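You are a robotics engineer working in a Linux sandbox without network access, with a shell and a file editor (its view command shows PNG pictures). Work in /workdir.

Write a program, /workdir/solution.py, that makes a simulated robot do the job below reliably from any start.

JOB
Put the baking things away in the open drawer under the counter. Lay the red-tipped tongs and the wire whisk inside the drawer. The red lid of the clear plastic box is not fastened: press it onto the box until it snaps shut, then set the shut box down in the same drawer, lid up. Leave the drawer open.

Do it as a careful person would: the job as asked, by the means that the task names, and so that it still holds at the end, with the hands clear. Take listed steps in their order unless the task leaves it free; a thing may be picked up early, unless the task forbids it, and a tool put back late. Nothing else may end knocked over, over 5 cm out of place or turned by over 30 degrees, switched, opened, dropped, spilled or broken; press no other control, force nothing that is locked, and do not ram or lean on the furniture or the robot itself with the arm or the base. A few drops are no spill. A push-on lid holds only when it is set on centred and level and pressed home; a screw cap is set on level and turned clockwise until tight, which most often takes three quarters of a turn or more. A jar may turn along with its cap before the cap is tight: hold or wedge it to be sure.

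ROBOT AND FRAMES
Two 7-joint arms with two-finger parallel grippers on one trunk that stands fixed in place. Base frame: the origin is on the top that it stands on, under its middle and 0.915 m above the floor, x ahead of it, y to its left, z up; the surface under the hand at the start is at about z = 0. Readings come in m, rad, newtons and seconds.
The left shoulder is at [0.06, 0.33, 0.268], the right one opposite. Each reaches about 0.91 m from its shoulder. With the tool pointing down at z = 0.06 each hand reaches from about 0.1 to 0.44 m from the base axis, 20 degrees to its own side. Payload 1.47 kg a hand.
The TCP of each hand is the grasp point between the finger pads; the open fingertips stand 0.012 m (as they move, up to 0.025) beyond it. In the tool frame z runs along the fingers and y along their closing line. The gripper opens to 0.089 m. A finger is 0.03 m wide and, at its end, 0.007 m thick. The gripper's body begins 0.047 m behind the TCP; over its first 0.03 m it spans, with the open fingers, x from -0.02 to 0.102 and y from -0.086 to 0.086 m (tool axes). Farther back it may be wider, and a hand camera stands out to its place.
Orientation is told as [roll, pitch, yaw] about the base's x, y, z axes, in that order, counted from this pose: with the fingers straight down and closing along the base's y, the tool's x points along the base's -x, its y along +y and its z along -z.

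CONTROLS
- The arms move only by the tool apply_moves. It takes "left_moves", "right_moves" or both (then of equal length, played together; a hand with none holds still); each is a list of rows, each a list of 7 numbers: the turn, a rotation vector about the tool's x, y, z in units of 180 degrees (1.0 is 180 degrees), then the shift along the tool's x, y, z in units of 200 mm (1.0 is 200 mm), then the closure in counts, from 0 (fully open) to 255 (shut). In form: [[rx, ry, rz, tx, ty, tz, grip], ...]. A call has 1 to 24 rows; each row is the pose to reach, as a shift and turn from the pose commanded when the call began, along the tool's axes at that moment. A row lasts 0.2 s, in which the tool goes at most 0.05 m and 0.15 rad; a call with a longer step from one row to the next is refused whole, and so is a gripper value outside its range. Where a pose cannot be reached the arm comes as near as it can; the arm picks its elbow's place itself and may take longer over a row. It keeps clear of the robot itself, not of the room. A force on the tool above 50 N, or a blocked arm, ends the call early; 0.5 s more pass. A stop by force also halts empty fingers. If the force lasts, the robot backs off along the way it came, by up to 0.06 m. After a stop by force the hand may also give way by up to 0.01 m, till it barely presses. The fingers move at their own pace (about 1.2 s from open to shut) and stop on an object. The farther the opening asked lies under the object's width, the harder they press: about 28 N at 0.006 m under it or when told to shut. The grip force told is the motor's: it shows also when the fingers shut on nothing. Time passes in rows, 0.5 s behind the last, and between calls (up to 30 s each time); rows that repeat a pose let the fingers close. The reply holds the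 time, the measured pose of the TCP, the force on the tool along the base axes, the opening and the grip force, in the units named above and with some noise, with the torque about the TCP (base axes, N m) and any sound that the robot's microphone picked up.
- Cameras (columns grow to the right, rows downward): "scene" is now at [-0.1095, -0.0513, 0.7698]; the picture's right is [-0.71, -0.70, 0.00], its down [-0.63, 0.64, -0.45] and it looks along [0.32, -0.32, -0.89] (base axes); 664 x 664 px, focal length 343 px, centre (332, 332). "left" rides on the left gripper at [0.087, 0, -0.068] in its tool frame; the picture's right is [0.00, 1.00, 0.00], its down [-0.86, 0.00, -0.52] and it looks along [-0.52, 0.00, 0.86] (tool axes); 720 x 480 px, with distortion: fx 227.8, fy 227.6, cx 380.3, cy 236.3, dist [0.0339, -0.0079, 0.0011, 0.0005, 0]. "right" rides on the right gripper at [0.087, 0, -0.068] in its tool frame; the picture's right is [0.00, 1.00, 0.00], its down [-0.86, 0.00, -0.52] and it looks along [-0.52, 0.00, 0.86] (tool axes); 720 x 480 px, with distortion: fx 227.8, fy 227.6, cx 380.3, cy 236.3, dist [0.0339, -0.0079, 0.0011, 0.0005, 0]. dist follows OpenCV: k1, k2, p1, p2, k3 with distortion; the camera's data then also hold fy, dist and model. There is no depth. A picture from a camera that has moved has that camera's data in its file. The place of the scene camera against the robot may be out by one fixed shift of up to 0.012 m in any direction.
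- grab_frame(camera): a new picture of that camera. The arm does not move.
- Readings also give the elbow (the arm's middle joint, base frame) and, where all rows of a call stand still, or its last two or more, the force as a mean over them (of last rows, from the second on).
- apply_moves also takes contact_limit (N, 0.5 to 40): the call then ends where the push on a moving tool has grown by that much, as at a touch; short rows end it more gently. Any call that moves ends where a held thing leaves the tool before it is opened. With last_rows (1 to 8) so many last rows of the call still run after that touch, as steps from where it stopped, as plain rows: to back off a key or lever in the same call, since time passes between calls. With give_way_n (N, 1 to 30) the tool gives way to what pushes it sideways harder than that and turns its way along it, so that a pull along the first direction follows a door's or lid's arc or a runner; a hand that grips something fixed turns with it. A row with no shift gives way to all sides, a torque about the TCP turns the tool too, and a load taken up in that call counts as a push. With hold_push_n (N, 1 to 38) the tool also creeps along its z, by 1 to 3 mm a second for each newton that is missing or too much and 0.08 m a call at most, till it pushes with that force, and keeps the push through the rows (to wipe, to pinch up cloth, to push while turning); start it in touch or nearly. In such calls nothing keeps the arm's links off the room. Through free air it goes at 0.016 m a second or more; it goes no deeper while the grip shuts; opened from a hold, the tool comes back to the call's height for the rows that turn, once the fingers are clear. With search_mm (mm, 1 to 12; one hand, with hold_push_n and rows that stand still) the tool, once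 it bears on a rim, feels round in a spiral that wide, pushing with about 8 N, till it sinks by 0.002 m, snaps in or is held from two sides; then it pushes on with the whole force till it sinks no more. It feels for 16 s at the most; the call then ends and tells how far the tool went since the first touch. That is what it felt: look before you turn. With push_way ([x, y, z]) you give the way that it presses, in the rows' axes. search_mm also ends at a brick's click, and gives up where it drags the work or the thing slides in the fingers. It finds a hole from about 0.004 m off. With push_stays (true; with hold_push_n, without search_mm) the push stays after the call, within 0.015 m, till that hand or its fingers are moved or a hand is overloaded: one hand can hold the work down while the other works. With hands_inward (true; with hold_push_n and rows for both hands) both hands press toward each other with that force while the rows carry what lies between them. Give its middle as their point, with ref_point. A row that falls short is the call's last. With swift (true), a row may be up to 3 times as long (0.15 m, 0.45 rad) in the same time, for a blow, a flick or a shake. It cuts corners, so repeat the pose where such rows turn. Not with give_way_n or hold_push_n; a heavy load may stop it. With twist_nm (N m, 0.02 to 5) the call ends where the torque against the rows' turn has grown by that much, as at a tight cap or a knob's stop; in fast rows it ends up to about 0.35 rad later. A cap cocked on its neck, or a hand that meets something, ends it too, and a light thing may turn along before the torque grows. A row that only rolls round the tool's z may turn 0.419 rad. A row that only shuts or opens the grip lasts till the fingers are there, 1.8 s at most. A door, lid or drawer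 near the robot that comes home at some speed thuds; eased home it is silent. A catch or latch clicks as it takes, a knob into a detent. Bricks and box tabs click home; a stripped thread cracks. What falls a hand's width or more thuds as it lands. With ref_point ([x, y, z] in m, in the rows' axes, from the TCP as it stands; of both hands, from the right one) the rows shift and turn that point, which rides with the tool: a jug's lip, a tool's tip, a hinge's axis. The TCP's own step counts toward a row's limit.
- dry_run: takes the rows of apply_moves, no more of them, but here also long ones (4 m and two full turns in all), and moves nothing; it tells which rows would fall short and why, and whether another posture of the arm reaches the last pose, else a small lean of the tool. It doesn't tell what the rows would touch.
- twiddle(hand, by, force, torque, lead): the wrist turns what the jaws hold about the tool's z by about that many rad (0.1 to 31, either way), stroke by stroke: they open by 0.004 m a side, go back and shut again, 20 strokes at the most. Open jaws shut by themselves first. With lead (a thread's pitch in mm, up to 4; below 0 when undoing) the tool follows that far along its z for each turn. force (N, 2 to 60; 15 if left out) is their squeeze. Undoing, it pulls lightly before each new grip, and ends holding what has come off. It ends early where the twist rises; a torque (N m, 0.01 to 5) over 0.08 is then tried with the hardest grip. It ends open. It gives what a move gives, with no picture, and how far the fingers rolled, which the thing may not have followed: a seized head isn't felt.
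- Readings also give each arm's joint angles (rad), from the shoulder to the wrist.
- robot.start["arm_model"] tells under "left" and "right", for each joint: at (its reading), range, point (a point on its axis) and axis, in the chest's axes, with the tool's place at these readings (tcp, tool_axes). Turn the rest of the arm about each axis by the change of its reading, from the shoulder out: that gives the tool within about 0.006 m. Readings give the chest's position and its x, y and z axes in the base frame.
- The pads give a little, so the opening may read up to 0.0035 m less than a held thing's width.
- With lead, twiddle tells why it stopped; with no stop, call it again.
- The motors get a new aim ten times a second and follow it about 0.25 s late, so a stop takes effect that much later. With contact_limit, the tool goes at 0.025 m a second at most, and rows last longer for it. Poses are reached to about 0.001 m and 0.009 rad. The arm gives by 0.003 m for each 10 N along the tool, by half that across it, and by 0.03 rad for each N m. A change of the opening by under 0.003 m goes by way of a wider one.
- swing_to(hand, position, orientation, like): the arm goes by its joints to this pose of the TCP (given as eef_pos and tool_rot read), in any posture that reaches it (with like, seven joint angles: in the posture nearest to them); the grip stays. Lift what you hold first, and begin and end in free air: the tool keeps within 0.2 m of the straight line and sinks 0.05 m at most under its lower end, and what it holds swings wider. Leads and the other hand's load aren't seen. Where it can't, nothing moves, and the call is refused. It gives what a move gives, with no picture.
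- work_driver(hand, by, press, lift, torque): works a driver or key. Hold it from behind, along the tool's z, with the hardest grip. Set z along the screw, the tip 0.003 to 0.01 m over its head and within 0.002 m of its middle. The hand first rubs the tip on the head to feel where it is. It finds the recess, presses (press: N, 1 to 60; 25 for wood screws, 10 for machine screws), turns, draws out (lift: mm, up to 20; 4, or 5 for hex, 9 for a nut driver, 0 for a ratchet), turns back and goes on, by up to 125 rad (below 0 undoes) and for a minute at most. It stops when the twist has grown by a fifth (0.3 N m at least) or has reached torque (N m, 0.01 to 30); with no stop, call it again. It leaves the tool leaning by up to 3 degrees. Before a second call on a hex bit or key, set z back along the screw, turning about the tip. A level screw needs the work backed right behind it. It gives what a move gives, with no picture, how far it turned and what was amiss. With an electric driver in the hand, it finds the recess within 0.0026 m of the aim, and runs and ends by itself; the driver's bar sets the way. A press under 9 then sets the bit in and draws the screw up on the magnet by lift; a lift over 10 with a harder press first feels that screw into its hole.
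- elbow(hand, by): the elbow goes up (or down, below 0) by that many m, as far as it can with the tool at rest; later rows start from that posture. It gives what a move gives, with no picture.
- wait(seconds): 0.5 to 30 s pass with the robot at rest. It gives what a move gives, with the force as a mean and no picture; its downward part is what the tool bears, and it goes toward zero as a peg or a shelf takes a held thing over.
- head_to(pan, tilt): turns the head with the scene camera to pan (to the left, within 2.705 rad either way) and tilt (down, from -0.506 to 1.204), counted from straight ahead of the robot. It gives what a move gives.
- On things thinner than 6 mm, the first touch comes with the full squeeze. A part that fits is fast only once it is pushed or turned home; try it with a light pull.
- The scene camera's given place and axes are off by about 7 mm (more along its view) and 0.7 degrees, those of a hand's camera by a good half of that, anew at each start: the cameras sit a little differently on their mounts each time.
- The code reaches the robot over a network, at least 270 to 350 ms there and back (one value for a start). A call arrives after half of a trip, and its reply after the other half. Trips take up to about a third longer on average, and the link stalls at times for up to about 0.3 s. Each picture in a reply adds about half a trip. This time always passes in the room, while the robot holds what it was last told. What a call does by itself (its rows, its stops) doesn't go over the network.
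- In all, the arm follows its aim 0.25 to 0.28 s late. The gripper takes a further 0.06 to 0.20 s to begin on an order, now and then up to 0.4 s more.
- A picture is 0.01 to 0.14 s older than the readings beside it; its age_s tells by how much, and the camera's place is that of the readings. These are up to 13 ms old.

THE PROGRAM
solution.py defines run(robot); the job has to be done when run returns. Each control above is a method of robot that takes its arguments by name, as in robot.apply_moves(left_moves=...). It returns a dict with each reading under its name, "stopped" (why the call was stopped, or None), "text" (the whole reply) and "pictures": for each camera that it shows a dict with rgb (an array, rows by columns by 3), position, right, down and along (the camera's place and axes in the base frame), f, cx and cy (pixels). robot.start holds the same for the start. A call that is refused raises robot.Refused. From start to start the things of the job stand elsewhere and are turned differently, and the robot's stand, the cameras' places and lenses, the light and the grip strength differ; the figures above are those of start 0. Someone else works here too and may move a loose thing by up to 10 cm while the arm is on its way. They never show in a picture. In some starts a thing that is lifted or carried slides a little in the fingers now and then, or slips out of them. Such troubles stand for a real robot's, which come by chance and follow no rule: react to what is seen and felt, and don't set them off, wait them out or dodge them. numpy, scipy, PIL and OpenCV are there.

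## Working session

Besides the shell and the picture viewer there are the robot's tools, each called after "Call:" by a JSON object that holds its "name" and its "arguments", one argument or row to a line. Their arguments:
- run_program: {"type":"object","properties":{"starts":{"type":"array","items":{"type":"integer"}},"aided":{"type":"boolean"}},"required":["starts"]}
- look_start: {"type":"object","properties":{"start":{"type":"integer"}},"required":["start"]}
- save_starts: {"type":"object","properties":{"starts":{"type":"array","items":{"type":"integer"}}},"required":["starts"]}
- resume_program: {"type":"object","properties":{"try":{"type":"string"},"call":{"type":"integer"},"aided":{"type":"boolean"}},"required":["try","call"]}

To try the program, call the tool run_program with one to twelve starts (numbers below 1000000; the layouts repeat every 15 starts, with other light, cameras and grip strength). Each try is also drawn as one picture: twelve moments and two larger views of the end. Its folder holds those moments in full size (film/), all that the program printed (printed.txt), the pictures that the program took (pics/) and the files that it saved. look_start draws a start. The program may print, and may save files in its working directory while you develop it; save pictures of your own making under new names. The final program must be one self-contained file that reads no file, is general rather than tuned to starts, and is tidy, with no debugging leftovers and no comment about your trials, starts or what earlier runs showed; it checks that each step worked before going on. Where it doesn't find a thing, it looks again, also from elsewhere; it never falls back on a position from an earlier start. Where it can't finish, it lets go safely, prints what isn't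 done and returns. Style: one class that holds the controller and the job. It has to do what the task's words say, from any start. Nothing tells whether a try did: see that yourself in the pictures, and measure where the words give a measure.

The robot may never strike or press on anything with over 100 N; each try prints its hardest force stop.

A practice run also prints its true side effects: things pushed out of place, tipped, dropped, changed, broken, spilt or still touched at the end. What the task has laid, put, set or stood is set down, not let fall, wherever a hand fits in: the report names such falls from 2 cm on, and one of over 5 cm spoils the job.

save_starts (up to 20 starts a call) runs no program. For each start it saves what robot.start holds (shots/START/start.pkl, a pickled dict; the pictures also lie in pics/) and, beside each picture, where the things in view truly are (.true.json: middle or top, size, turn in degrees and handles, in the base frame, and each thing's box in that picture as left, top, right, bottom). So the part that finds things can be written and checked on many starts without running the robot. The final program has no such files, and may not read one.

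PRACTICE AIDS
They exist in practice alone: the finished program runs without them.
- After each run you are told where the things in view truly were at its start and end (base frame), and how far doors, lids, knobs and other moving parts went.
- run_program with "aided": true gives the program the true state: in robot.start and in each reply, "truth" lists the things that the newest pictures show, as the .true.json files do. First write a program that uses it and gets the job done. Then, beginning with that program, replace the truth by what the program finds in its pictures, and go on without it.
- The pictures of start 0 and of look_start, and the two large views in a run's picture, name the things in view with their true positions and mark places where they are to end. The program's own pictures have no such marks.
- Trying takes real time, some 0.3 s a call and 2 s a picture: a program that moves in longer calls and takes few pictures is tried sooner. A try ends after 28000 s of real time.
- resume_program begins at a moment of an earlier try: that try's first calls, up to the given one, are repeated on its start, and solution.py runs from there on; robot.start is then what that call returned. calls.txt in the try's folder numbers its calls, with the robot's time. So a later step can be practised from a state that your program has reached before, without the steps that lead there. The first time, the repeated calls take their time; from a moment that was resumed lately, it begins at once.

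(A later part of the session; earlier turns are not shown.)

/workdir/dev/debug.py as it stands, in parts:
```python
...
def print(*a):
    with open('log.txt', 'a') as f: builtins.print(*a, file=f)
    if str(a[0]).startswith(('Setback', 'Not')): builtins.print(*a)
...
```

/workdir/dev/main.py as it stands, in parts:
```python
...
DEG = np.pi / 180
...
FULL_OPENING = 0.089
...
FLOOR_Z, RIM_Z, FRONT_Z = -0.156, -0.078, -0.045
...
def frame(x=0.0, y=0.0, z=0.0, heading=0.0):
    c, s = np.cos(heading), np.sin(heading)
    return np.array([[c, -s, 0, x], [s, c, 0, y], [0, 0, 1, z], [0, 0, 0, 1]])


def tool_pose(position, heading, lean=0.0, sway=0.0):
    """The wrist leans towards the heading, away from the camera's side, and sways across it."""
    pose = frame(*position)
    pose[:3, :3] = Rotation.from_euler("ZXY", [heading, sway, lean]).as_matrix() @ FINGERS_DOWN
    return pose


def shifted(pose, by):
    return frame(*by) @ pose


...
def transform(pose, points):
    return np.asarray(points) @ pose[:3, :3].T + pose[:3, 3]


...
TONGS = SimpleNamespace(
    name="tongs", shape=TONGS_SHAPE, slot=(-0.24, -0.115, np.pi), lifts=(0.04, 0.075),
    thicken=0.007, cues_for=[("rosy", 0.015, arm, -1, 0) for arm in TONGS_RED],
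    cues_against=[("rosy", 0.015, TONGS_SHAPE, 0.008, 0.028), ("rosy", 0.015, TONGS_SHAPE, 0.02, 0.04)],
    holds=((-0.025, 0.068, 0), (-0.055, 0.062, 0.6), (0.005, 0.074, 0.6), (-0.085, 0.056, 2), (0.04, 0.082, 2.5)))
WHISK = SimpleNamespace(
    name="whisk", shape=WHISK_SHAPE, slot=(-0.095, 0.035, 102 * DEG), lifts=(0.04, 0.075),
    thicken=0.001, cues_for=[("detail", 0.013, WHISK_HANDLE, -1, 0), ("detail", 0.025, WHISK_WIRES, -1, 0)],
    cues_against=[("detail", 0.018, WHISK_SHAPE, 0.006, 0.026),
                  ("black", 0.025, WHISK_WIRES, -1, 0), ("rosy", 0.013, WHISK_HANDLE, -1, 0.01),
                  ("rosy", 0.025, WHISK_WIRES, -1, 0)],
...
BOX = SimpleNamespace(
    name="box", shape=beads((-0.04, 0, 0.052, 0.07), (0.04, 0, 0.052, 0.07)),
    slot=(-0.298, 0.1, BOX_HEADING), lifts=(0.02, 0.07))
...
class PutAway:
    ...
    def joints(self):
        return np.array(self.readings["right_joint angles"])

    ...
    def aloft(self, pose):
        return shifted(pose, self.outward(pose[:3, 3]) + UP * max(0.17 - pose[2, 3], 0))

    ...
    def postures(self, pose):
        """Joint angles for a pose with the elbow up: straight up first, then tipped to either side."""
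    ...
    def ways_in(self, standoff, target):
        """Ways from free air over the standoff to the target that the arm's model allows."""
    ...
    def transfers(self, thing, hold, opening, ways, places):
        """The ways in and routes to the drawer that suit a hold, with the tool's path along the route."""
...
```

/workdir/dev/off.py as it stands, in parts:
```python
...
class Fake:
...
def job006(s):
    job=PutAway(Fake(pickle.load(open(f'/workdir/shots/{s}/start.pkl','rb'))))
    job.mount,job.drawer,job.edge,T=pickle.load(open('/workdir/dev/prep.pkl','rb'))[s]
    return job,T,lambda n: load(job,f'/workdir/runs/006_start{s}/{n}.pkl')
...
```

```bash
cd /workdir; sed -n 420,720p dev/main.py
```

```text
        detail = ramp(np.sqrt(cv2.GaussianBlur(ripple ** 2, (0, 0), 1.0)), 0.007, 0.018)
        view.detail = cv2.erode(cv2.dilate(detail, np.ones((7, 7))), np.ones((9, 9)))
        view.pale = 1 - ramp(np.abs(red - blue) / (red + blue + 20), 0.24, 0.36)
        view.clear = self.unhidden(view)
        light = total / np.median(total[(view.pale > 0.5) & (view.clear > 0)])
        view.black = 1 - ramp(light, 0.36, 0.5)
        tint = (red - blue) / total
        like_counter = np.abs(tint - np.median(tint[(view.pale > 0.5) & (view.clear > 0)])) < 0.05
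        view.bare = cv2.erode((like_counter & (light > 0.5)) * view.clear, np.ones((5, 5)))
        return view

    def unhidden(self, view):
        """1 where the hand itself does not hide the room."""
        clear = np.ones(view.rgb.shape[:2], np.float32)
        parts = self.hand_parts(view.opening)
        for side in (0, 1):
            for points in (parts[side], np.vstack([parts[side][2::3], parts[side + 2]])):
                pixels = self.project(view, transform(view.tool, points))
                cv2.fillConvexPoly(clear, cv2.convexHull(pixels.astype(np.int32)), 0)
        clear[int(self.project(view, transform(view.tool, [0.026, 0, -0.047]))[1]):] = 0
        return cv2.erode(clear, np.ones((15, 15)))

    def eye(self, view):
        return transform(view.tool, self.mount)

    def project(self, view, points):
        seen = (points - self.eye(view)) @ view.axes
        flat = seen[..., :2] / np.maximum(seen[..., 2:], 1e-3)
        square = np.minimum((flat ** 2).sum(axis=-1, keepdims=True), 4.5)
        k1, k2, p1, p2, k3 = view.dist
        skew = np.array([p2, p1])
        flat = flat * (1 + square * (k1 + square * (k2 + square * k3)) + 2 * (flat @ skew)[..., None]) + square * skew
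        return np.clip(flat * view.focal + view.centre, -2000, 2000)

    @staticmethod
    def sample(image, pixels):
        return map_coordinates(image, [pixels[..., 1], pixels[..., 0]], order=1)

    def flatten(self, view, centre, reach, cell):
        """A level square of the room: its points, and a function that lays an image's values on it."""
        steps = np.arange(-int(reach / cell), int(reach / cell) + 1) * cell
        x, y = np.meshgrid(steps, steps)
        points = np.stack([x, y, 0 * x], axis=-1) + centre
        pixels = self.project(view, points).astype(np.float32)
        return points, lambda image: cv2.remap(image, pixels, None, cv2.INTER_LINEAR)

    def calibrate_camera(self, views):
        """Corrects the camera's place on the hand from the outline of the open fingers."""
        strokes = (((-0.013, 0, -0.0215), (-0.013, 0, 0.0085)), ((-0.011, 0, 0.0103), (0.011, 0, 0.0109)),
                   ((0.0135, 0.003, 0.0119), (0.0135, 0.007, 0.0119)), ((0.0135, 0.008, 0.01), (0.0135, 0.008, -0.0015)))
        edges = []
        for view, side, (start, end) in product(views, (-1, 1), strokes):
            points = (np.linspace(start, end, 10) + [0, view.opening / 2, 0]) * [1, side, 1]
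            first, last = self.project(view, transform(view.tool, points[[0, -1]]))
            along = (last - first) * side / np.linalg.norm(last - first)
            light = np.sqrt(np.minimum(view.rgb.max(axis=2) / np.percentile(view.rgb, 85), 1))
            edges.append((view, cv2.GaussianBlur(light, (0, 0), 0.8), points, np.array([along[1], -along[0]])))

        def contrast(errors, span):
            total = 0
            for view, light, points, outward in edges:
                pixels = self.project(view, transform(view.tool, points - errors[:, None]))
                total += (self.sample(light, pixels + span * outward) - self.sample(light, pixels - span * outward)).mean(axis=1)
            return total

        grid = np.array(list(product(np.arange(-0.018, 0.019, 0.002), repeat=3)))
        error = grid[contrast(grid, 4).argmax()]
        for span in (3, 1.2):
            simplex = error + np.vstack([np.zeros(3), 0.001 * np.eye(3)])
            error = minimize(lambda e: -contrast(e[None], span)[0], error, method="Nelder-Mead",
                             options={"initial_simplex": simplex}).x
        self.mount = self.mount + error
        for view in views:
            view.clear = self.unhidden(view)

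    def find_drawer(self, view, centre, reach, cell):
        """The frame of the drawer's front wall and a score, from its pale rim against the wooden floor."""
        points, lay = self.flatten(view, np.array([*centre[:2], RIM_Z]), reach + 0.4, cell)
        wood = lay((1 - view.pale) * view.clear)
        pale = lay(view.pale * view.clear * (1 - view.black))
        steps = np.arange(-int(0.38 / cell), int(0.38 / cell) + 1) * cell
        x, y = np.meshgrid(steps, steps)
        best = (None, -1)
        for heading in np.arange(-8, 8.1, 1) * DEG:
            out, across = x * np.cos(heading) + y * np.sin(heading), y * np.cos(heading) - x * np.sin(heading)
            beyond = np.maximum(out, np.abs(across) - DRAWER_HALF_WIDTH) - DRAWER_WALL
            score = 0
            for image, side in ((wood, 1), (pale, -1)):
                band = ramp(side * beyond, -cell / 2, cell / 2) * (side * beyond < 0.02) * (out > -0.3)
                score = score + cv2.filter2D(image, -1, band / band.sum(), borderType=cv2.BORDER_CONSTANT) / 2
            at = np.unravel_index(score.argmax(), score.shape)
            if score[at] > best[1]:
                best = (frame(*points[at][:2], 0, heading), score[at])
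        return best

    def find_edge(self, view):
        """Where the pale counter ends over the floor, as x in the drawer's frame, and a score."""
        out = np.arange(-0.7, -0.15, 0.001)
        points = np.stack(np.meshgrid(out, np.arange(-0.55, 0.3, 0.01), 0.0, indexing="ij"), axis=-1)[:, :, 0]
        pixels = self.project(view, transform(self.drawer, points))
        pale, wood = (self.sample(image * view.clear, pixels) for image in (view.pale, 1 - view.pale))
        step = np.maximum((pale - wood)[:-8] - (pale - wood)[8:], 0).mean(axis=1) / 2
        return out[step.argmax() + 4], step.max()

    @staticmethod
    def stencil(discs, near, far, cell):
        """Weights for the mean over the band that lies near to far outside the discs."""
        steps = np.arange(-int(0.19 / cell), int(0.19 / cell) + 1) * cell
        x, y = np.meshgrid(steps, steps)
        apart = np.min([np.hypot(x - s, y - v) - radius for s, v, radius, _ in discs], axis=0)
        band = ramp(apart, near - 0.004, near + 0.004) * (1 - ramp(apart, far - 0.004, far + 0.004))
        return (band / band.sum()).astype(np.float32)

    def backed(self, view, points, z):
        """Whether the camera sees the counter top (z = 0) or the drawer's floor close behind the points."""
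        eye = self.eye(view)

        def crossing(height):
            return eye + (points - eye) * ((height - eye[2]) / (points[..., 2:] - eye[2]))

        near = np.linalg.norm((points - eye)[..., :2], axis=-1) < 0.55
        if z == 0:
            return near & (self.behind_edge(crossing(0.0)) > 0.008) & (self.radius(crossing(0.0)) > 0.065)
        inside = np.minimum(self.room_in_drawer(crossing(z)), self.room_in_drawer(crossing(RIM_Z))) > 0.01
        return near & inside & (eye[2] < 0 or self.behind_edge(crossing(0.0)) < -0.01)

    def match(self, view, thing, centre, reach, cell, headings, trust=0.3):
        """The best pose of a utensil that lies at the centre's height within reach of it, and its score.

        trust is how much the parts that are out of sight count for it.
        """
        every, cues, layouts = 2 if cell < 0.003 else 3, [], {}
        for number, (layer, height, *band) in enumerate(thing.cues_for + thing.cues_against):
            if height not in layouts:
                points, lay = self.flatten(view, centre + UP * height, reach + 0.19, cell / every)
                layouts[height] = lay, (lay(view.clear) > 0.99) & self.backed(view, points, centre[2])
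            lay, seen = layouts[height]
            image, unseen = lay(getattr(view, layer)), 0.03
            if number < len(thing.cues_for):
                image, unseen = cv2.dilate(image, np.ones([int(thing.thicken * every / cell) | 1] * 2)), trust
            image = np.where(seen, image, np.float32(unseen))
            cues.append((cv2.GaussianBlur(image, (0, 0), every / 2)[::every, ::every], self.stencil(*band, cell)))
        points = points[::every, ::every]
        allowed = np.abs(points - centre)[..., :2].max(axis=-1) <= reach
        best = (None, -1)
        for heading in headings:
            means = []
            for image, weights in cues:
                turn = cv2.getRotationMatrix2D([(len(weights) - 1) / 2] * 2, -heading / DEG, 1)
                weights = cv2.warpAffine(weights, turn, weights.shape)
                means.append(cv2.filter2D(image, -1, weights, borderType=cv2.BORDER_CONSTANT))
            score = np.where(allowed, np.sqrt(np.abs(means[0] * means[1])) - sum(means[2:]), -1)
            at = np.unravel_index(score.argmax(), score.shape)
            if score[at] > best[1]:
                best = (np.array([*points[at][:2], centre[2], heading]), score[at])
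        return best

    def find_utensil(self, view, thing):
        """The utensil's likeliest pose on the counter or in the drawer, and its score."""
        areas = ((self.eye(view) * [1, 1, 0], 0.5), (transform(self.drawer, [self.edge / 2, 0, FLOOR_Z]), 0.25))
        pose, _ = max((self.match(view, thing, centre, reach, 0.005, np.arange(0, 360, 5) * DEG)
                       for centre, reach in areas), key=lambda found: found[1])
        return self.refine(view, thing, pose)

    @staticmethod
    def lid_points():
        """Points of the lid's hull in the box's frame, with the tabs that hang from its ends."""
        angles = (np.arange(40) + 0.5) * np.pi / 20
        ring = np.stack([np.cos(angles), np.sin(angles)], axis=1)
        corners = np.sign(ring) * [LID_HALF_LENGTH - LID_CORNER, LID_HALF_WIDTH - LID_CORNER]
        rims = [np.c_[corners + ring * (LID_CORNER - inset), np.full(40, z)]
                for inset, z in ((0, LID_LOW_Z), (0, LID_TOP_Z - 0.005), (0.005, LID_TOP_Z))]
        tabs = list(product((-LID_HALF_LENGTH - 0.002, LID_HALF_LENGTH + 0.002), (-0.025, 0.025), (0.045, 0.062)))
        return np.vstack(rims + [tabs])

    def red_patches(self, view):
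        """The outlines of the solid red patches in a picture, largest first."""
        mask = cv2.morphologyEx((view.red > 0.5).astype(np.uint8), cv2.MORPH_OPEN, np.ones((5, 5)))
        contours = cv2.findContours(mask, cv2.RETR_EXTERNAL, cv2.CHAIN_APPROX_NONE)[0]
        return [c[:, 0] for c in sorted(contours, key=cv2.contourArea, reverse=True)[:4] if cv2.contourArea(c) > 300]

    def fit_lid(self, view, patch, placing, guess):
        """Fits the lid's outline to a red patch. placing turns the unknowns into the box's frame.

        Returns the unknowns and the misfit in metres.
        """
        angles = np.arange(48) * np.pi / 24
        ways = np.array([np.cos(angles), np.sin(angles)])
        extent, lid = (patch @ ways).max(axis=0) + 0.5, self.lid_points()

        def misfit(unknowns):
            return (self.project(view, transform(placing(unknowns), lid)) @ ways).max(axis=0) - extent

        fit = least_squares(misfit, guess, loss="soft_l1", x_scale="jac")
        distance = np.linalg.norm(transform(placing(fit.x), [0, 0, LID_TOP_Z]) - self.eye(view))
        return fit.x, np.abs(fit.fun).mean() * distance / view.focal[0]

    def find_box(self, view):
        """The pose of the box, lid up, on the counter or in the drawer, and its score."""
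        matrix = np.array([[view.focal[0], 0, view.centre[0]], [0, view.focal[1], view.centre[1]], [0, 0, 1]])
        eye, found = self.eye(view), [(None, 0)]
        for patch, z in product(self.red_patches(view), (0.0, FLOOR_Z)):
            flat = cv2.undistortPoints(patch[:, None].astype(np.float32), matrix, view.dist)[:, 0]
            rays = np.c_[flat, np.ones(len(flat))] @ view.axes.T
            if rays[:, 2].max() > -0.1 or cv2.contourArea(patch) < 0.8 * cv2.contourArea(cv2.convexHull(patch)):
                continue
            level = eye + rays * ((z + LID_DISH_Z - eye[2]) / rays[:, 2:])
            middle, (length, width), angle = cv2.minAreaRect(level[:, :2].astype(np.float32))
            guess = [*middle, (angle + 90 * (width > length)) * DEG]
            (x, y, heading), misfit = self.fit_lid(view, patch, lambda u: frame(u[0], u[1], z, u[2]), guess)
            point = np.array([x, y, z])
            if self.behind_edge(point) > -0.01 if z == 0 else self.room_in_drawer(point) > 0:
                found.append((np.array([x, y, z, heading]), 1 - misfit / 0.008))
        return max(found, key=lambda entry: entry[1])

    def refine(self, view, thing, pose, trust=0.3):
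        """The thing's pose close to the given one, and its score."""
        if thing is not BOX:
            return self.match(view, thing, pose[:3], 0.016, 0.002, pose[3] + np.arange(-6, 6.1, 1) * DEG, trust)
        seen, score = self.find_box(view)
        if seen is None:
            return pose, 0
        seen[3] = pose[3] + wrap(seen[3] - pose[3], np.pi)
        return seen, score * (np.linalg.norm((seen - pose) * [1, 1, 1, 0.1]) < 0.02)

    def find(self, view, thing):
        if thing is BOX:
            return self.find_box(view)
        pose, score = self.refine(view, thing, self.poses[thing.name]) if thing.name in self.poses else (None, 0)
        if score < CERTAIN:
            pose, score = self.find_utensil(view, thing)
        return self.refine(view, thing, pose, trust=0.8)[0], score

    # ---------------------------------------------------------------- looking

    def look_from(self, pose):
        self.rise()
        self.set_opening(FULL_OPENING)
        joints = next(self.postures(pose), None)
        self.require(joints is not None, "a viewpoint is out of reach")
        self.swing(pose, joints)
        return self.picture()

    def overview(self, number):
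        x, y, z, heading, lean = OVERVIEWS[number]
        return self.look_from(tool_pose((x, y, z), heading * DEG, lean * DEG))

    def look_at(self, point):
        """A picture of the point from above, with the camera on the far side of the hand."""
        radius, bearing = self.radius(point), self.bearing(point)
        eye = self.shoulder + np.clip(radius + 0.075, 0.36, 0.7) * np.array([np.cos(bearing), np.sin(bearing), 0])
        eye += self.drawer[:3, 0] * max(self.behind_edge(eye) - 0.36, 0)
        eye[2] = max(point[2] + 0.29, 0.25)
        lean = 14 * DEG - np.arctan2(self.radius(eye) - radius, eye[2] - point[2])
        pose = tool_pose(eye, self.bearing(eye) + np.pi, lean)
        return self.look_from(shifted(pose, -pose[:3, :3] @ self.mount))

    def survey_room(self):
        """Finds the drawer and the counter's edge, and takes note of the things in view."""
        self.overviews = [self.overview(number) for number in range(4)]
        self.calibrate_camera(self.overviews)
        for view in chain(self.overviews[2:], map(self.overview, range(4, len(OVERVIEWS)))):
            drawer, _ = self.find_drawer(view, self.eye(view), 0.4, 0.006)
            drawer, score = self.find_drawer(view, drawer[:3, 3], 0.02, 0.002)
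            if score > CERTAIN:
                break
        self.require(score > CERTAIN, "the open drawer is not to be seen")
        self.drawer = drawer
        self.edge, _ = max(map(self.find_edge, self.overviews[:2]), key=lambda found: found[1])
        for thing in THINGS:
            self.search(thing, self.overviews)

    def search(self, thing, views):
        """Notes the thing's likeliest pose, going through the views until one leaves no doubt."""
        best = LIKELY
        for view in views:
            pose, score = self.find(view, thing)
            if score > best:
                self.poses[thing.name], best = pose, score
            if best > CERTAIN:
                return

    def locate(self, thing):
        """The thing's pose as seen from close by. Looks all over if it is not where it was."""
        for _ in range(4):
            if thing.name not in self.poses:
                self.search(thing, map(self.overview, range(len(OVERVIEWS))))
                self.require(thing.name in self.poses, f"the {thing.name} could not be found")
            expected = self.poses[thing.name]
            view = self.look_at(expected[:3])
            for other in THINGS:
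                if np.linalg.norm((self.poses.get(other.name, expected) - expected)[:3]) > 0.4:
                    continue
                pose, score = self.find(view, other)
                if score > (RECOGNISED if other is thing else CERTAIN):
                    self.poses[other.name] = pose
                elif other is thing:
                    del self.poses[thing.name]
            if thing.name in self.poses and np.linalg.norm((self.poses[thing.name] - expected)[:3]) < 0.06:
                return self.poses[thing.name]
        self.require(False, f"the {thing.name} could not be seen from close by")
```

```bash
cd /workdir; sed -n 720,1000p dev/main.py
```

```text
        self.require(False, f"the {thing.name} could not be seen from close by")

    def confirm(self, thing):
        """The thing's pose from where the hand now is, just before it is touched."""
        pose, score = self.refine(self.picture(), thing, self.poses[thing.name], trust=0.8)
        self.require(score > RECOGNISED, f"the {thing.name} did not stay in place")
        self.poses[thing.name] = pose
        return pose

    # ---------------------------------------------------------------- planning

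    def holds(self, thing):
        """Ways to take a utensil, best first: the tool's pose in its frame, and the opening."""
        lying, found = frame(*self.poses[thing.name]), []
        itself, radii = self.outline(thing, self.poses[thing.name])
        for (along, opening, cost), side, lean, sway in product(
                thing.holds, (0, np.pi), (0, 15, 30, 42, -15), (0, -8, 8, -15, 15)):
            hold = tool_pose((along, 0, 0.014), side, lean * DEG, sway * DEG)
            fingers = np.vstack(self.hand_parts(opening)[:2] + self.hand_parts(0.02)[:2])
            hold = backed_off(hold, (transform(hold, fingers)[:, 2].min() - 0.0025) / hold[2, 2])
            grasp = lying @ hold
            gap = self.hand_gap(grasp, opening, thing)
            body = transform(grasp, self.hand_parts(opening)[-1])
            over = np.linalg.norm(body[:, None, :2] - itself[:, :2], axis=2) < radii + 0.02
            if gap < 0 or (over & (body[:, None, 2] < itself[:, 2] + 0.005)).any():
                continue
            cost += abs(lean) / 50 + (lean < 0) * 0.5 + abs(sway) / 8 + 300 * max(0.015 - gap, 0)
            cost += 40 * max(0.24 - self.radius(transform(grasp, [0, 0, -0.28])), 0) + 15 * self.clutter(body)
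            found.append((cost + 0.2 * abs(self.roll(grasp)), hold, opening))
        return [entry[1:] for entry in sorted(found, key=lambda entry: entry[0])]

    def places(self, thing):
        """Poses on the drawer's floor with room all round the thing, nearest to its slot first."""
        steps = np.arange(-20, 21) * 0.0125
        shifts = np.array(list(product(steps, steps, [0])))
        centres = transform(self.drawer, shifts + [*thing.slot[:2], FLOOR_Z])
        found = []
        for turn in np.arange(-180, 180, 15) * DEG:
            heading = np.arctan2(self.drawer[1, 0], self.drawer[0, 0]) + thing.slot[2] + turn
            points, radii = self.outline(thing, (0, 0, 0, heading), every=6)
            points = centres[:, None] + points
            room = self.room_in_drawer(points) - radii
            for tops, other_radii in self.others(thing):
                apart = np.linalg.norm(points[:, :, None, :2] - tops[:, :2], axis=3) - other_radii
                room = np.minimum(room, apart.min(axis=2) - radii)
            cost = np.linalg.norm(shifts, axis=1) + 0.15 * abs(wrap(turn, np.pi)) + 0.005 * abs(turn)
            found += [(cost[i], np.r_[centres[i], heading]) for i in np.flatnonzero(room.min(axis=1) > 0.02)]
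        return [pose for _, pose in sorted(found, key=lambda entry: entry[0])[:600]]

    def routes(self, thing, hold, place):
        """Waypoints that take a thing to just above its place, low over the counter and the drawer's middle."""
        start = self.poses[thing.name]
        first, last = frame(*start) @ hold, frame(*place) @ hold
        turn = self.bearing(last[:3, 3]) - self.bearing(first[:3, 3]) - self.roll(last) + self.roll(first)
        out, across, _ = self.in_drawer_frame(start[:3])
        away = start[:3] + self.outward(start[:3])
        gate = transform(self.drawer, [max(out, self.edge), np.clip(across, -0.06, 0.1), 0])
        middle = place if thing is BOX else transform(self.drawer, [self.edge / 2, 0, 0])
        options = [[(start, z, 0), (away, z, 0), (gate, z, early), (middle, z, late), (middle, z, 1), (place, -0.04, 1)]
                   for z, (early, late) in product(thing.lifts, ((0, 1), (0.4, 1), (0, 0), (1, 1)))]
        if start[2] < 0:
            options = [[(start, z, 0), *via * [(middle, z, 0), (middle, z, 1)], (place, z, 1)]
                       for z, via in product((FLOOR_Z + 0.035, FLOOR_Z + 0.065, -0.03), (0, 1))]
        for stops in options:
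            stops.append((place, FLOOR_Z + 0.035, 1))
            yield [start] + [np.array([*point[:2], z, start[3] + done * turn]) for point, z, done in stops]

    def passable(self, thing, route, hold, opening):
        """Whether the lifted thing and the hand stay clear of the furniture, the arm's base and the other things."""
        shape, radii = thing.shape[::3, [0, 1, 3]], thing.shape[::3, 2]
        first = transform(frame(*route[0]), shape)
        from_base = min(0.085, (self.radius(first) - radii).min() - 0.002)
        from_walls = min(0.012, (np.abs(self.room_in_drawer(first)) - radii).min() - 0.002) if route[0][2] < 0 else 0.012
        for pose in self.carry_path(route[1:], np.eye(4)):
            tops = transform(pose, shape)
            if ((self.radius(tops) - radii).min() < from_base or self.hand_gap(pose @ hold, opening, thing) < 0
                    or (self.ground(tops, radii + from_walls) > pose[2, 3] - 0.01).any()):
                return False
            for other, other_radii in self.others(thing):
                apart = np.linalg.norm(tops[:, None, :2] - other[:, :2], axis=2) - other_radii - radii[:, None]
                if ((apart < 0.015) & (other[:, 2] + 0.008 > pose[2, 3])).any():
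                    return False
        return True

    def ways_in(self, standoff, target):
        """Ways from free air over the standoff to the target that the arm's model allows."""
        ready = self.aloft(standoff)
        approach = self.line(ready, standoff, 0.03)
        path = approach + self.line(standoff, target, 0.03)
        for posture in self.postures(ready):
            joints = self.trace(path, posture)
            if joints is not None:
                yield SimpleNamespace(ready=ready, posture=posture, approach=approach, path=path, joints=joints)

    def transfers(self, thing, hold, opening, ways, places):
        """The ways in and routes to the drawer that suit a hold, with the tool's path along the route."""
        roomy = (place for place in places if all(
            self.hand_gap(backed_off(frame(*place) @ hold, back), opening, thing) > 0.007 for back in (0, 0.06)))
        for place in islice(roomy, 0, 12 if ways else 0, 4):
            for route in self.routes(thing, hold, place):
                if self.passable(thing, route, hold, opening):
                    carry = self.carry_path(route, hold) + [backed_off(frame(*place) @ hold, 0.06)]
                    yield from ((way, route, carry) for way in ways if self.trace(carry, way.joints) is not None)

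    def plan(self, thing, holds, standoff):
        """Finds a hold by which the thing can be taken to a place in the drawer, and gets ready above it.

        standoff turns the tool's pose at the thing into the one from which it closes in.
        """
        places = self.places(thing)
        for hold, opening in holds[:30]:
            grasp = frame(*self.poses[thing.name]) @ hold
            ways = list(self.ways_in(standoff(grasp), grasp))
            for way, route, carry in islice(self.transfers(thing, hold, opening, ways, places), 3):
                self.swing(way.ready, way.posture)
                if not self.reachable(way.path):
                    break
                if self.reachable(way.path, carry[:len(carry) // 3], carry[len(carry) // 3:]):
                    return SimpleNamespace(hold=hold, opening=opening, approach=way.approach, route=route)
        return None

    # ---------------------------------------------------------------- the job

    def take(self, thing, plan, standoff):
        """Checks that the thing is still there, closes in on it and grips it."""
        self.set_opening(plan.opening)
        self.go(plan.approach)
        pose = self.confirm(thing)
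        shift = pose - plan.route[0]
        plan.route[0], plan.route[1] = pose, plan.route[1] + shift * [1, 1, 0, 1]
        grasp = frame(*pose) @ plan.hold
        self.move(standoff(grasp), step=0.015)
        self.feel(grasp, 5)
        self.require(np.linalg.norm((self.tool - grasp)[:3, 3]) < 0.006, f"the hand met something at the {thing.name}")
        self.set_opening(0)

    def set_down(self, height):
        """Lowers the held thing until the hand is at the height at which it took it, give or take a slide.

        A thing that hangs askew touches early, and is pressed level. Returns whether it got there.
        """
        for force in (3, 8, 15):
            self.feel(shifted(self.aim, UP * (height - 0.008 - self.aim[2, 3])), force)
            if self.tool[2, 3] < height + 0.006:
                return True
        return self.tool[2, 3] < height + 0.014

    def deliver(self, thing, plan):
        """Carries the held thing into the drawer and sets it down; takes it back if the way is blocked."""
        path = self.carry_path(plan.route[:-1], plan.hold) + self.carry_path(plan.route[-2:], plan.hold, step=0.018)
        arrived = not self.follow(path) and self.set_down(FLOOR_Z + plan.hold[2, 3])
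        if not arrived and not self.holding:
            below = (self.tool @ np.linalg.inv(plan.hold))[:3, 3]
            self.poses[thing.name][:3] = *below[:2], FLOOR_Z if self.behind_edge(below) < 0 else 0
            self.require(False, f"the {thing.name} slipped out of the fingers")
        if not arrived:
            here = np.argmin([np.abs(pose - self.tool).sum() for pose in path])
            self.follow(self.line(self.aim, path[here], 0.02) + path[:here][::-1])
            self.set_down(plan.route[0][2] + plan.hold[2, 3])
            self.require(False, f"the way of the {thing.name} into the drawer was blocked")
        if self.holding:
            self.laid.add(thing.name)
        self.set_opening(plan.opening)
        self.poses[thing.name] = np.array([*plan.route[-1][:2], FLOOR_Z, plan.route[-1][3]])

    def let_go(self):
        """Sets down what the hand may still hold, and frees the hand."""
        if self.holding:
            self.set_down(self.ground(self.aim[:3, 3], 0) + 0.028)
            self.set_opening(self.opening + 0.045)
        self.rise()

    def put_away_utensil(self, thing):
        def standoff(grasp):
            return backed_off(grasp, 0.08)

        in_drawer = self.locate(thing)[2] < 0
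        if in_drawer and thing.name in self.laid:
            return
        plan = self.plan(thing, self.holds(thing), standoff)
        if in_drawer and plan is None:
            return
        self.require(plan, f"there is no way to take the {thing.name}")
        self.take(thing, plan, standoff)
        self.require(self.holding, f"the fingers shut beside the {thing.name}")
        self.deliver(thing, plan)
        self.require(self.locate(thing)[2] < 0, f"the {thing.name} did not end in the drawer")

    def touch_lid(self, goal):
        """Sets the open fingertips on the lid, so that they can drag the box to the goal. Returns that hold."""
        start = self.poses[BOX.name]
        sides = sorted((90, -90), key=lambda side: abs(self.roll(tool_pose(start[:3], goal[3] + side * DEG))))
        for lean, side in product((0, 12, -12, 24, -24), sides):
            hold = tool_pose((0, 0, LID_DISH_Z + self.finger_reach(FULL_OPENING)), side * DEG, lean * DEG)
            touch = frame(*start) @ hold
            way, drag = next(self.ways_in(shifted(touch, UP * 0.1), touch), None), self.carry_path([start, goal], hold)
            if (way and abs(self.roll(touch)) < 2.4 and self.hand_gap(touch, FULL_OPENING, BOX) > 0
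                    and self.trace(drag, way.joints) is not None):
                self.swing(way.ready, way.posture)
                if self.reachable(way.path, drag):
                    break
        else:
            self.require(False, "the lid is out of reach")
        self.go(way.approach)
        touch = frame(*self.confirm(BOX)) @ hold
        self.move(shifted(touch, UP * 0.03), step=0.02)
        felt = self.feel(shifted(touch, -UP * 0.01), 3)
        self.require(felt and abs(self.tool[2, 3] - touch[2, 3]) < 0.008, "the lid was not felt where it was seen")
        return np.linalg.inv(frame(*self.poses[BOX.name])) @ self.aim

    def shut_lid(self):
        if self.lid_shut:
            return
        self.touch_lid(self.locate(BOX))
        for force in (22, 35):
            self.follow([self.aim] * 10, hold_push_n=force)
            if self.lid_shut:
                break
        self.rise()
        self.require(self.lid_shut, "the lid did not snap shut")

    def line_up_box(self):
        """Drags the shut box round by its lid until one end faces the open side, near the counter's edge."""
        start = self.poses[BOX.name]
        goal = start + [0, 0, 0, 1.08 * wrap(BOX_HEADING - start[3], np.pi)]
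        goal[:3] += self.drawer[:3, 0] * (self.behind_edge(start[:3]) - 0.085)
        goal[1] = np.clip(goal[1], self.shoulder[1] + 0.23, self.shoulder[1] + 0.35)
        hold = self.touch_lid(goal)
        start = self.poses[BOX.name]
        waypoints = [start, np.array([*goal[:3], start[3]]), goal]
        for pair in zip(waypoints, waypoints[1:]):
            self.follow([self.aim] * 3 + self.carry_path(pair, hold, step=0.008), hold_push_n=6)

    def put_away_box(self):
        def standoff(grasp):
            return shifted(grasp, -0.07 * grasp[:3, 2] * [1, 1, 0])

        self.require(self.lid_shut, "the lid is not shut")
        hold, plan = tool_pose((0.053, 0, 0.0245), 0, 70 * DEG), None
        for _ in range(4):
            pose = self.locate(BOX)
            if pose[2] < 0:
                return
            pose[3] = BOX_HEADING + wrap(pose[3] - BOX_HEADING, np.pi)
            if abs(pose[3] - BOX_HEADING) < 20 * DEG and self.hand_gap(frame(*pose) @ hold, FULL_OPENING, BOX) > 0.01:
                plan = self.plan(BOX, [(hold, FULL_OPENING)], standoff)
            if plan:
                break
            self.line_up_box()
        self.require(plan, "there is no way to take the box")
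        self.take(BOX, plan, standoff)
        self.require(abs(self.opening - BOX_GRIP_WIDTH) < 0.006, "the fingers did not get the box square")
        self.deliver(BOX, plan)
        self.require(self.locate(BOX)[2] < 0, "the box did not end in the drawer")

    def attempt(self, task, step, *arguments):
        """Does a step, from a new look after each setback. Returns whether it worked."""
        for _ in range(6):
            try:
                step(*arguments)
                return True
            except (RuntimeError, self.robot.Refused) as setback:
                print(f"Setback while trying to {task}: {setback}.")
                self.let_go()
        print(f"Not done: {task}.")
        return False

    def run(self):
        self.park_left_arm()
        if not self.attempt("find the drawer", self.survey_room):
            print("Nothing has been put away.")
            return
        self.attempt("lay the tongs in the drawer", self.put_away_utensil, TONGS)
        self.attempt("lay the whisk in the drawer", self.put_away_utensil, WHISK)
        self.attempt("press the lid shut", self.shut_lid)
        self.attempt("set the box in the drawer", self.put_away_box)


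def run(robot):
    PutAway(robot).run()
```

```bash
cd /workdir; cat dev/debug.py dev/build.sh dev/ed.py dev/off.py dev/see.py dev/x1.py; cat /tmp/p.py /tmp/cov.py; ls runs
```

```text
# ======== practice-only logging
import pickle, time
np.set_printoptions(precision=4, suppress=True, linewidth=170)
_n = [0]
import builtins
def print(*a):
    with open('log.txt', 'a') as f: builtins.print(*a, file=f)
    if str(a[0]).startswith(('Setback', 'Not')): builtins.print(*a)
def _wrap(name, show=None, quiet=False):
    f = getattr(PutAway, name)
    def g(self, *a, **k):
        t0 = time.process_time()
        r = f(self, *a, **k)
        msg = show(self, a, k, r) if show else ''
        if msg is not None:
            print(f"[{self.readings.get('time_s', 0):.0f}s] {name} {msg}" + (f" cpu {time.process_time()-t0:.0f}" if time.process_time()-t0 > 5 else ''))
        return r
    setattr(PutAway, name, g)
def _truth(self, thing):
    for t in self.readings.get('truth', []):
        if t['name'] == {'box': 'lid'}.get(thing.name, thing.name): return t
def _err(self, thing, pose):
    t = _truth(self, thing)
    if t is None or pose is None or 'yaw' not in t: return ''
    a = t['yaw'] * DEG; d = frame(0, 0, 0, -a)[:2, :2] @ (pose[:2] - np.array(t['centre'][:2]))
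    if thing is TONGS: d[1] += 0.015
    return f"err({d[0]*1000:.0f},{d[1]*1000:.0f},{wrap(pose[3]-a, np.pi if thing is BOX else 2*np.pi)/DEG:.0f})"
def _p(p): return 'None' if p is None else f"({p[0]:.3f},{p[1]:.3f},{p[2]:.2f},{p[3]/DEG:.0f})"
_call = PutAway.call
def _c(self, control, **k):
    r = _call(self, control, **k)
    if control == 'grab_frame':
        _n[0] += 1
        st = {a: b for a, b in self.readings.items() if a not in ('pictures', 'arm_model')}
        pickle.dump({**r['pictures']['right'], 'state': st, 'job': (self.mount, self.drawer, self.edge, dict(self.poses))}, open(f'v{_n[0]:02d}.pkl', 'wb'))
    else:
        heard = [l for l in r['text'].splitlines() if l.startswith('heard')]
        if heard or (r['stopped'] and 'as was asked' not in r['stopped']): print('   !', control, r['stopped'], heard, self.tool[:3, 3])
    return r
PutAway.call = _c
_last = [None]
_refine = PutAway.refine
def _r(self, v, th, p, **k):
    _last[0] = _refine(self, v, th, p, **k); return _last[0]
PutAway.refine = _r
_confirm = PutAway.confirm
def _cf(self, th):
    old = self.poses[th.name].copy()
    try: return _confirm(self, th)
    finally: print(f"   confirm v{_n[0]} {th.name} {_last[0][1]:.2f} shift", ((_last[0][0] - old) * [1000, 1000, 0, 57.3]).round()[[0, 1, 3]], _err(self, th, _last[0][0]))
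PutAway.confirm = _cf
_scores = {}
_find = PutAway.find
def _f(self, v, th):
    r = _find(self, v, th); _scores[th.name] = r[1]; return r
PutAway.find = _f
_wrap('survey_room', lambda s, a, k, r: f"drawer {s.drawer[:2,3]} edge {s.edge:.3f} " + ' '.join(f"{n}{_p(p)}{_scores[n]:.2f}" for n, p in s.poses.items()))
_wrap('locate', lambda s, a, k, r: f"v{_n[0]} {a[0].name} {_p(r)} {_scores[a[0].name]:.2f} {_err(s, a[0], r)}")
def _plan(s, a, k, r):
    if r is None: return f"{a[0].name} None of {len(a[1])}"
    h, sw, l = Rotation.from_matrix(r.hold[:3, :3] @ FINGERS_DOWN).as_euler("ZXY") / DEG
    i = [x[0] is r.hold for x in a[1]].index(True)
    return f"{a[0].name} #{i} hold {r.hold[:3,3].round(3)} side {h:.0f} lean {l:.0f} sway {sw:.0f} lift {r.route[1][2]:.3f} shares {[round((w[3]-r.route[0][3])/(r.route[-1][3]-r.route[0][3]+1e-9),1) for w in r.route[3:5]]} turn {(r.route[-1][3]-r.route[0][3])/DEG:.0f} to {_p(r.route[-1])}"
_wrap('plan', _plan)
_wrap('reachable', lambda s, a, k, r: None if r else f'NO legs {len(a)}')
_wrap('take', lambda s, a, k, r: f"width {s.opening:.4f} q {s.joints.round(1)}")
_wrap('feel', lambda s, a, k, r: f"{'touch' if r else 'free'} z {s.tool[2,3]:.4f} short {np.linalg.norm((s.tool-a[0])[:3,3])*1000:.1f} w {s.opening:.4f}")
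_wrap('follow', lambda s, a, k, r: f"fell short {s.tool[:3,3]} q {s.joints.round(2)}" if r == 'fell short' else None)
#!/bin/sh
cd /workdir
if [ "$1" = final ]; then cp dev/main.py solution.py; else cat dev/main.py dev/debug.py > solution.py; fi
python3 -m py_compile solution.py
s=open('/workdir/dev/main.py').read()
def cut(a,b,new):
    global s
    i=s.index(a); j=s.index(b,i) if b else len(s)
    s=s[:i]+new+s[j:]
def rep(a,b):
    global s
    assert s.count(a)==1,(s.count(a),a)
    s=s.replace(a,b)
def done(): open('/workdir/dev/main.py','w').write(s)
import pickle, time, sys, types
exec(open('/workdir/dev/main.py').read())
np.set_printoptions(precision=4,suppress=True,linewidth=170)
class Fake:
    Refused=Exception
    def __init__(s,start): s.start=start
    def grab_frame(s,camera): return {**s.pc['state'],'text':'','pictures':{'right':s.pc}}
def load(job,path):
    job.robot.pc=pickle.load(open(path,'rb')); v=job.picture(); v.truth={t['name']:t for t in job.robot.pc['state'].get('truth',[])}; return v
def err(pose,t,thing):
    if pose is None: return 'None'
    a=t['yaw']*DEG; c=np.array(t['centre'][:2])
    d=frame(0,0,0,-a)[:2,:2]@(pose[:2]-c)
    if thing is TONGS: d[1]+=0.015
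    return f"({d[0]*1000:.1f},{d[1]*1000:.1f},{wrap(pose[3]-a,np.pi if thing is BOX else 2*np.pi)/DEG:.1f},z{pose[2]:.2f})"
def job006(s):
    job=PutAway(Fake(pickle.load(open(f'/workdir/shots/{s}/start.pkl','rb'))))
    job.mount,job.drawer,job.edge,T=pickle.load(open('/workdir/dev/prep.pkl','rb'))[s]
    return job,T,lambda n: load(job,f'/workdir/runs/006_start{s}/{n}.pkl')
def crop(job,v,pose,img=None,level=0.015,cell=0.001,L=0.16,W=0.055):
    s,w=np.meshgrid(np.arange(-L,L,cell),np.arange(-W,W,cell))
    P=transform(frame(*pose),np.stack([s,w,0*s+level],-1))
    return cv2.remap(v.rgb if img is None else img,job.project(v,P).astype(np.float32),None,cv2.INTER_LINEAR)
def tpose(t,thing=None):
    p=np.array([*t['centre'][:2],0 if t['centre'][2]>-0.03 else FLOOR_Z,t['yaw']*DEG])
    if thing is TONGS: p[:2]=transform(frame(*p),[0,-0.015,0])[:2]
    return p
def save(rows,name='/tmp/m.png'):
    cv2.imwrite(name,np.vstack([np.hstack(r) for r in rows])[...,::-1].clip(0,255).astype(np.uint8))
def jobrun(run,n):
    s=int(run.split('start')[1])%15
    job=PutAway(Fake(pickle.load(open(f'/workdir/shots/{s}/start.pkl','rb'))))
    p=f'/workdir/runs/{run}/v{n:02d}.pkl'
    job.mount,job.drawer,job.edge,job.poses=pickle.load(open(p,'rb'))['job']
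    v=load(job,p); job.aim=job.tool
    return job,v
def show(job,v,name=None,k=0.9):
    im=(v.rgb*(0.55+0.45*v.clear[...,None])).clip(0,255).astype(np.uint8).copy()
    for th in THINGS:
        if th.name in job.poses:
            P=transform(frame(*job.poses[th.name]),th.shape[::2,[0,1,3]]*[1,1,0.5 if th is not BOX else 0.95])
            for x,y in job.project(v,P): cv2.circle(im,(int(x),int(y)),1,(0,255,0),-1)
    if name: cv2.putText(im,name,(5,20),0,0.6,(255,255,0),2)
    return cv2.resize(im,None,fx=k,fy=k,interpolation=cv2.INTER_AREA)
exec(open('/workdir/dev/off.py').read())
# see.py scale cols run:n ...
k,cols=float(sys.argv[1]),int(sys.argv[2]); ims=[]
for a in sys.argv[3:]:
    run,ns=a.split(':')
    for n in ns.split(','):
        job,v=jobrun(run,int(n)); ims.append(show(job,v,f'{run} v{n}',k))
while len(ims)%cols: ims.append(0*ims[0])
save([ims[i:i+cols] for i in range(0,len(ims),cols)])


def snap(job, name, cams=('right', 'scene')):
    from PIL import Image
    for cam in cams:
        r = job.call('grab_frame', camera=cam)
        Image.fromarray(r['pictures'][cam]['rgb']).save(f'x_{name}_{cam}.png')
        if cam == 'right':
            import pickle
            pickle.dump({**r['pictures']['right'], 'state': {a: b for a, b in job.readings.items() if a not in ('pictures', 'arm_model')}}, open(f'x_{name}.pkl', 'wb'))
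    print(name, job.tool[:3, 3].round(4), job.opening, job.readings['right_force'], job.readings['right_ft_torque'], [(t['name'], t['centre'], t.get('yaw'), t.get('tilt')) for t in r.get('truth', []) if t['name'] in WATCH])
def resume(robot):
    job = PutAway.__new__(PutAway); job.robot = robot; job.readings = dict(robot.start); job.sounds = []
    job.call('wait', seconds=0.5); job.aim = job.tool; job.closure = 255
    return job
exec(open('/workdir/dev/off.py').read())
Fake.dry_run=lambda s,**k:{'text':'every row is in reach'}
Fake.swing_to=lambda s,**k:{"text":"","stopped":None}
for s in (0,1,4,5,6,8,10,14):
    job,T,ld=job006(s)
    job.overviews=[ld(n) for n in ('survey','survey2','drawer')]
    job.poses={'tongs':tpose(T['tongs'],TONGS),'whisk':tpose(T['whisk']),'box':np.array([job.drawer[0,3]+job.edge-0.08,-0.02,0,BOX_HEADING])}
    for th in THINGS:
        ld(th.name); job.aim=job.tool
        t0=time.time()
        if th is BOX: H=[(tool_pose((0.053, 0, 0.0245), 0, 70 * DEG),FULL_OPENING)]; so=lambda g: shifted(g, -0.07 * g[:3, 2] * [1, 1, 0])
        else: H=job.holds(th); so=lambda g: backed_off(g,0.08)
        r=job.plan(th,H,so)
        if r is None: print(s,th.name,'NONE',len(H),time.time()-t0); continue
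        h, sw, l = Rotation.from_matrix(r.hold[:3, :3] @ FINGERS_DOWN).as_euler("ZXY") / DEG
        i = [x[0] is r.hold for x in H].index(True)
        print(s,th.name,f"#{i}/{len(H)} hold {r.hold[:3,3].round(3)} side {h:.0f} lean {l:.0f} sway {sw:.0f} lift {r.route[1][2]} n{len(r.route)} turn {(r.route[-1][3]-r.route[0][3])/DEG:.0f}",job.in_drawer_frame(r.route[-1][:3])[:2].round(3),round(wrap(r.route[-1][3])/DEG),f'{time.time()-t0:.1f}s')
        job.poses[th.name]=np.array([*r.route[-1][:2],FLOOR_Z,r.route[-1][3]])
exec(open('/workdir/dev/off.py').read())
import json,glob
Fake.swing_to=lambda s,**k:{"text":"","stopped":None}
Fake.dry_run=lambda s,**k:{'text':'every row is in reach'}
def desc(job,th,H,r):
    if r is None: return f'NONE of {len(H)}'
    h, sw, l = Rotation.from_matrix(r.hold[:3, :3] @ FINGERS_DOWN).as_euler("ZXY") / DEG
    i = [x[0] is r.hold for x in H].index(True); g=frame(*job.poses[th.name])@r.hold
    return f"#{i}/{len(H)} s {r.hold[0,3]:.3f} side {h:.0f} lean {l:.0f} sway {sw:.0f} lift {r.route[1][2]:.3f} rT {job.radius(g[:3,3]):.3f} rW {job.radius(transform(g,[0,0,-0.28])):.3f} turn {(r.route[-1][3]-r.route[0][3])/DEG:.0f} to {job.in_drawer_frame(r.route[-1][:3])[:2].round(3)} {wrap(r.route[-1][3])/DEG:.0f}"
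def setup(run):
    job,_=jobrun(run,5); job.overviews=[jobrun(run,n)[1] for n in (1,2,3,4)]; return job
if __name__=='__main__':
    job=setup('010_start4')
    job.poses['tongs']=np.array([-0.088,-0.408,0,157*DEG])
    t0=time.time(); H=job.holds(TONGS); r=job.plan(TONGS,H,lambda g: backed_off(g,0.08)); print(desc(job,TONGS,H,r),time.time()-t0)
    for v in job.overviews[:2]: print(job.find_edge(v))
    for run,n,th in (('010_start4',14,WHISK),('010_start1',16,WHISK),('010_start1',6,TONGS),('009_start14',6,TONGS),('009_start14',9,WHISK),('009_start0',9,WHISK)):
        job,v=jobrun(run,n); p0=tpose(v.truth[th.name],th)
        print(run,n,*[f'{err(p,v.truth[th.name],th)} {s:.2f}' for p,s in [job.refine(v,th,p0,trust=0.8)]],'moved:',[round(float(job.refine(v,th,np.r_[transform(frame(*p0),d),p0[3]],trust=0.8)[1]),2) for d in ((0,0.035,0),(0,-0.05,0),(0.05,0,0),(-0.05,0,0),(0.09,0,0),(-0.09,0,0))])
002_start0
003_start0
004_start0
005_start0
006_start0
006_start1
006_start10
006_start14
006_start4
006_start5
006_start6
006_start8
007_start2
008_start0
009_start0
009_start14
010_start1
010_start2
010_start3
010_start4
010_start5
010_start6
011_start2
012_start1
```

```bash
cd /workdir; cat > /tmp/q.py <<'EOF'
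exec(open('/workdir/dev/off.py').read())
Fake.dry_run=lambda s,**k:{'text':'every row is in reach'}
Fake.swing_to=lambda s,**k:{"text":"","stopped":None}
for s in (1,0,4,5):
    job,T,ld=job006(s)
    job.overviews=[ld(n) for n in ('survey','survey2','drawer')]
    print(s,'drawer',job.drawer[:2,3],np.arctan2(job.drawer[1,0],job.drawer[0,0])/DEG,job.edge, job.arm.limits)
    h=np.arctan2(job.drawer[1,0],job.drawer[0,0])
    job.poses={th.name:np.r_[transform(job.drawer,[*th.slot[:2],FLOOR_Z]),th.slot[2]+h] for th in (TONGS,WHISK)}
    for hd in (-70,-60,-50,-40,-30):
        job.poses['box']=np.array([job.drawer[0,3]+job.edge-0.08,-0.02,0,hd*DEG])
        hold=tool_pose((0.053, 0, 0.0245), 0, 70 * DEG); so=lambda g: shifted(g, -0.07 * g[:3, 2] * [1, 1, 0])
        grasp=frame(*job.poses['box'])@hold
        ways=list(job.ways_in(so(grasp),grasp))
        places=job.places(BOX)
        print(hd,'ways',len(ways),[w.joints.round(2) for w in ways][:1],'postures',len(list(job.postures(job.aloft(so(grasp))))),len(places),len(list(islice(job.transfers(BOX,hold,FULL_OPENING,ways,places),3))))
EOF
python3 /tmp/q.py; cat runs/010_start1/log.txt | tail -20
```

```text
1 drawer [ 0.708 -0.464] 0.0 -0.4059999999999997 [[-3.0543 -2.0246 -3.0543 -0.0524 -3.0543 -1.6581 -3.0543]
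 [ 3.0543  2.0595  3.0543  3.1591  3.0543  3.1067  3.0543]]
-70 ways 0 [] postures 3 600 0
-60 ways 2 [array([ 0.14,  0.45,  0.14,  2.57,  1.25,  1.2 , -3.  ])] postures 3 600 3
-50 ways 3 [array([ 0.2 ,  0.51,  0.11,  2.44,  1.09,  1.26, -2.93])] postures 3 600 0
-40 ways 3 [array([ 0.27,  0.57,  0.08,  2.3 ,  0.95,  1.33, -2.87])] postures 3 600 3
-30 ways 3 [array([ 0.35,  0.64,  0.06,  2.15,  0.83,  1.42, -2.84])] postures 3 600 3
0 drawer [ 0.708 -0.462] 0.0 -0.4039999999999997 [[-3.0543 -2.0246 -3.0543 -0.0524 -3.0543 -1.6581 -3.0543]
 [ 3.0543  2.0595  3.0543  3.1591  3.0543  3.1067  3.0543]]
-70 ways 0 [] postures 3 600 0
-60 ways 2 [array([ 0.13,  0.45,  0.13,  2.57,  1.25,  1.2 , -2.99])] postures 3 600 3
-50 ways 3 [array([ 0.2 ,  0.51,  0.11,  2.43,  1.09,  1.26, -2.92])] postures 3 600 3
-40 ways 3 [array([ 0.27,  0.58,  0.08,  2.29,  0.95,  1.34, -2.87])] postures 3 600 3
-30 ways 3 [array([ 0.34,  0.64,  0.06,  2.14,  0.83,  1.42, -2.84])] postures 3 600 3
4 drawer [ 0.658 -0.462] 0.0 -0.4089999999999997 [[-3.0543 -2.0246 -3.0543 -0.0524 -3.0543 -1.6581 -3.0543]
 [ 3.0543  2.0595  3.0543  3.1591  3.0543  3.1067  3.0543]]
-70 ways 0 [] postures 3 600 0
-60 ways 0 [] postures 3 600 0
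-50 ways 2 [array([ 0.23,  0.44,  0.14,  2.59,  1.18,  1.21, -3.01])] postures 3 600 3
-40 ways 3 [array([ 0.31,  0.5 ,  0.11,  2.46,  1.03,  1.27, -2.94])] postures 3 600 3
-30 ways 3 [array([ 0.39,  0.56,  0.08,  2.32,  0.9 ,  1.34, -2.89])] postures 3 600 3
5 drawer [ 0.71  -0.458] 0.0 -0.4099999999999997 [[-3.0543 -2.0246 -3.0543 -0.0524 -3.0543 -1.6581 -3.0543]
 [ 3.0543  2.0595  3.0543  3.1591  3.0543  3.1067  3.0543]]
-70 ways 0 [] postures 3 600 0
-60 ways 2 [array([ 0.14,  0.45,  0.14,  2.58,  1.25,  1.2 , -3.  ])] postures 3 600 3
-50 ways 3 [array([ 0.2 ,  0.5 ,  0.11,  2.44,  1.09,  1.26, -2.93])] postures 3 600 3
-40 ways 3 [array([ 0.27,  0.57,  0.08,  2.3 ,  0.95,  1.33, -2.88])] postures 3 600 3
-30 ways 3 [array([ 0.35,  0.64,  0.06,  2.16,  0.84,  1.42, -2.84])] postures 3 600 3
   confirm v16 whisk 0.60 shift [-4.  6.  0.] err(-10,-1,0)
[191s] feel free z 0.0275 short 0.9 w 0.0497
[193s] take width 0.0204 q [-1.5  0.4 -0.1  2.1  0.   0.6 -0.7]
[209s] feel touch z -0.1287 short 3.0 w 0.0204
[221s] locate v17 whisk (0.611,-0.417,-0.16,463) 0.88 err(2,-1,2)
[226s] locate v18 box (0.220,-0.023,0.00,90) 0.91 err(-3,-0,-0)
   confirm v19 box 0.94 shift [-2.  2. -0.] err(-1,2,-1)
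   ! apply_moves stopped in row 4 (right hand): the force on the tool changed by as much as was asked; the commanded pose now lies on the row's line, as far along as the tool got ['heard: snap'] [ 0.2165 -0.021   0.0765]
[235s] feel touch z 0.0765 short 9.6 w 0.0888
[239s] follow fell short [ 0.2172 -0.0233  0.1583] q [ 1.01 -0.33  0.09  2.59  0.04  0.88  1.07]
[242s] locate v20 box (0.221,-0.023,0.00,90) 0.87 err(-4,0,-0)
   confirm v21 box 0.88 shift [-2.  2. -0.] err(-1,2,-1)
[251s] feel touch z 0.0761 short 9.1 w 0.0888
[259s] locate v22 box (0.216,-0.024,0.00,127) 0.89 err(-4,1,-1)
[264s] plan box #0 hold [0.053 0.    0.024] side -0 lean 70 sway 0 lift 0.07 n6 turn 3 to (0.410,-0.364,-0.13,-50)
   confirm v23 box 0.83 shift [-1.  4.  0.] err(0,-1,-1)
[272s] feel touch z 0.0236 short 2.7 w 0.0887
[274s] take width 0.0784 q [ 0.3  0.5 -0.   2.5  1.2  1.3 -3. ]
[285s] feel touch z -0.1322 short 2.6 w 0.0781
[296s] locate v24 box (0.407,-0.364,-0.16,130) 0.82 err(1,3,-0)
```

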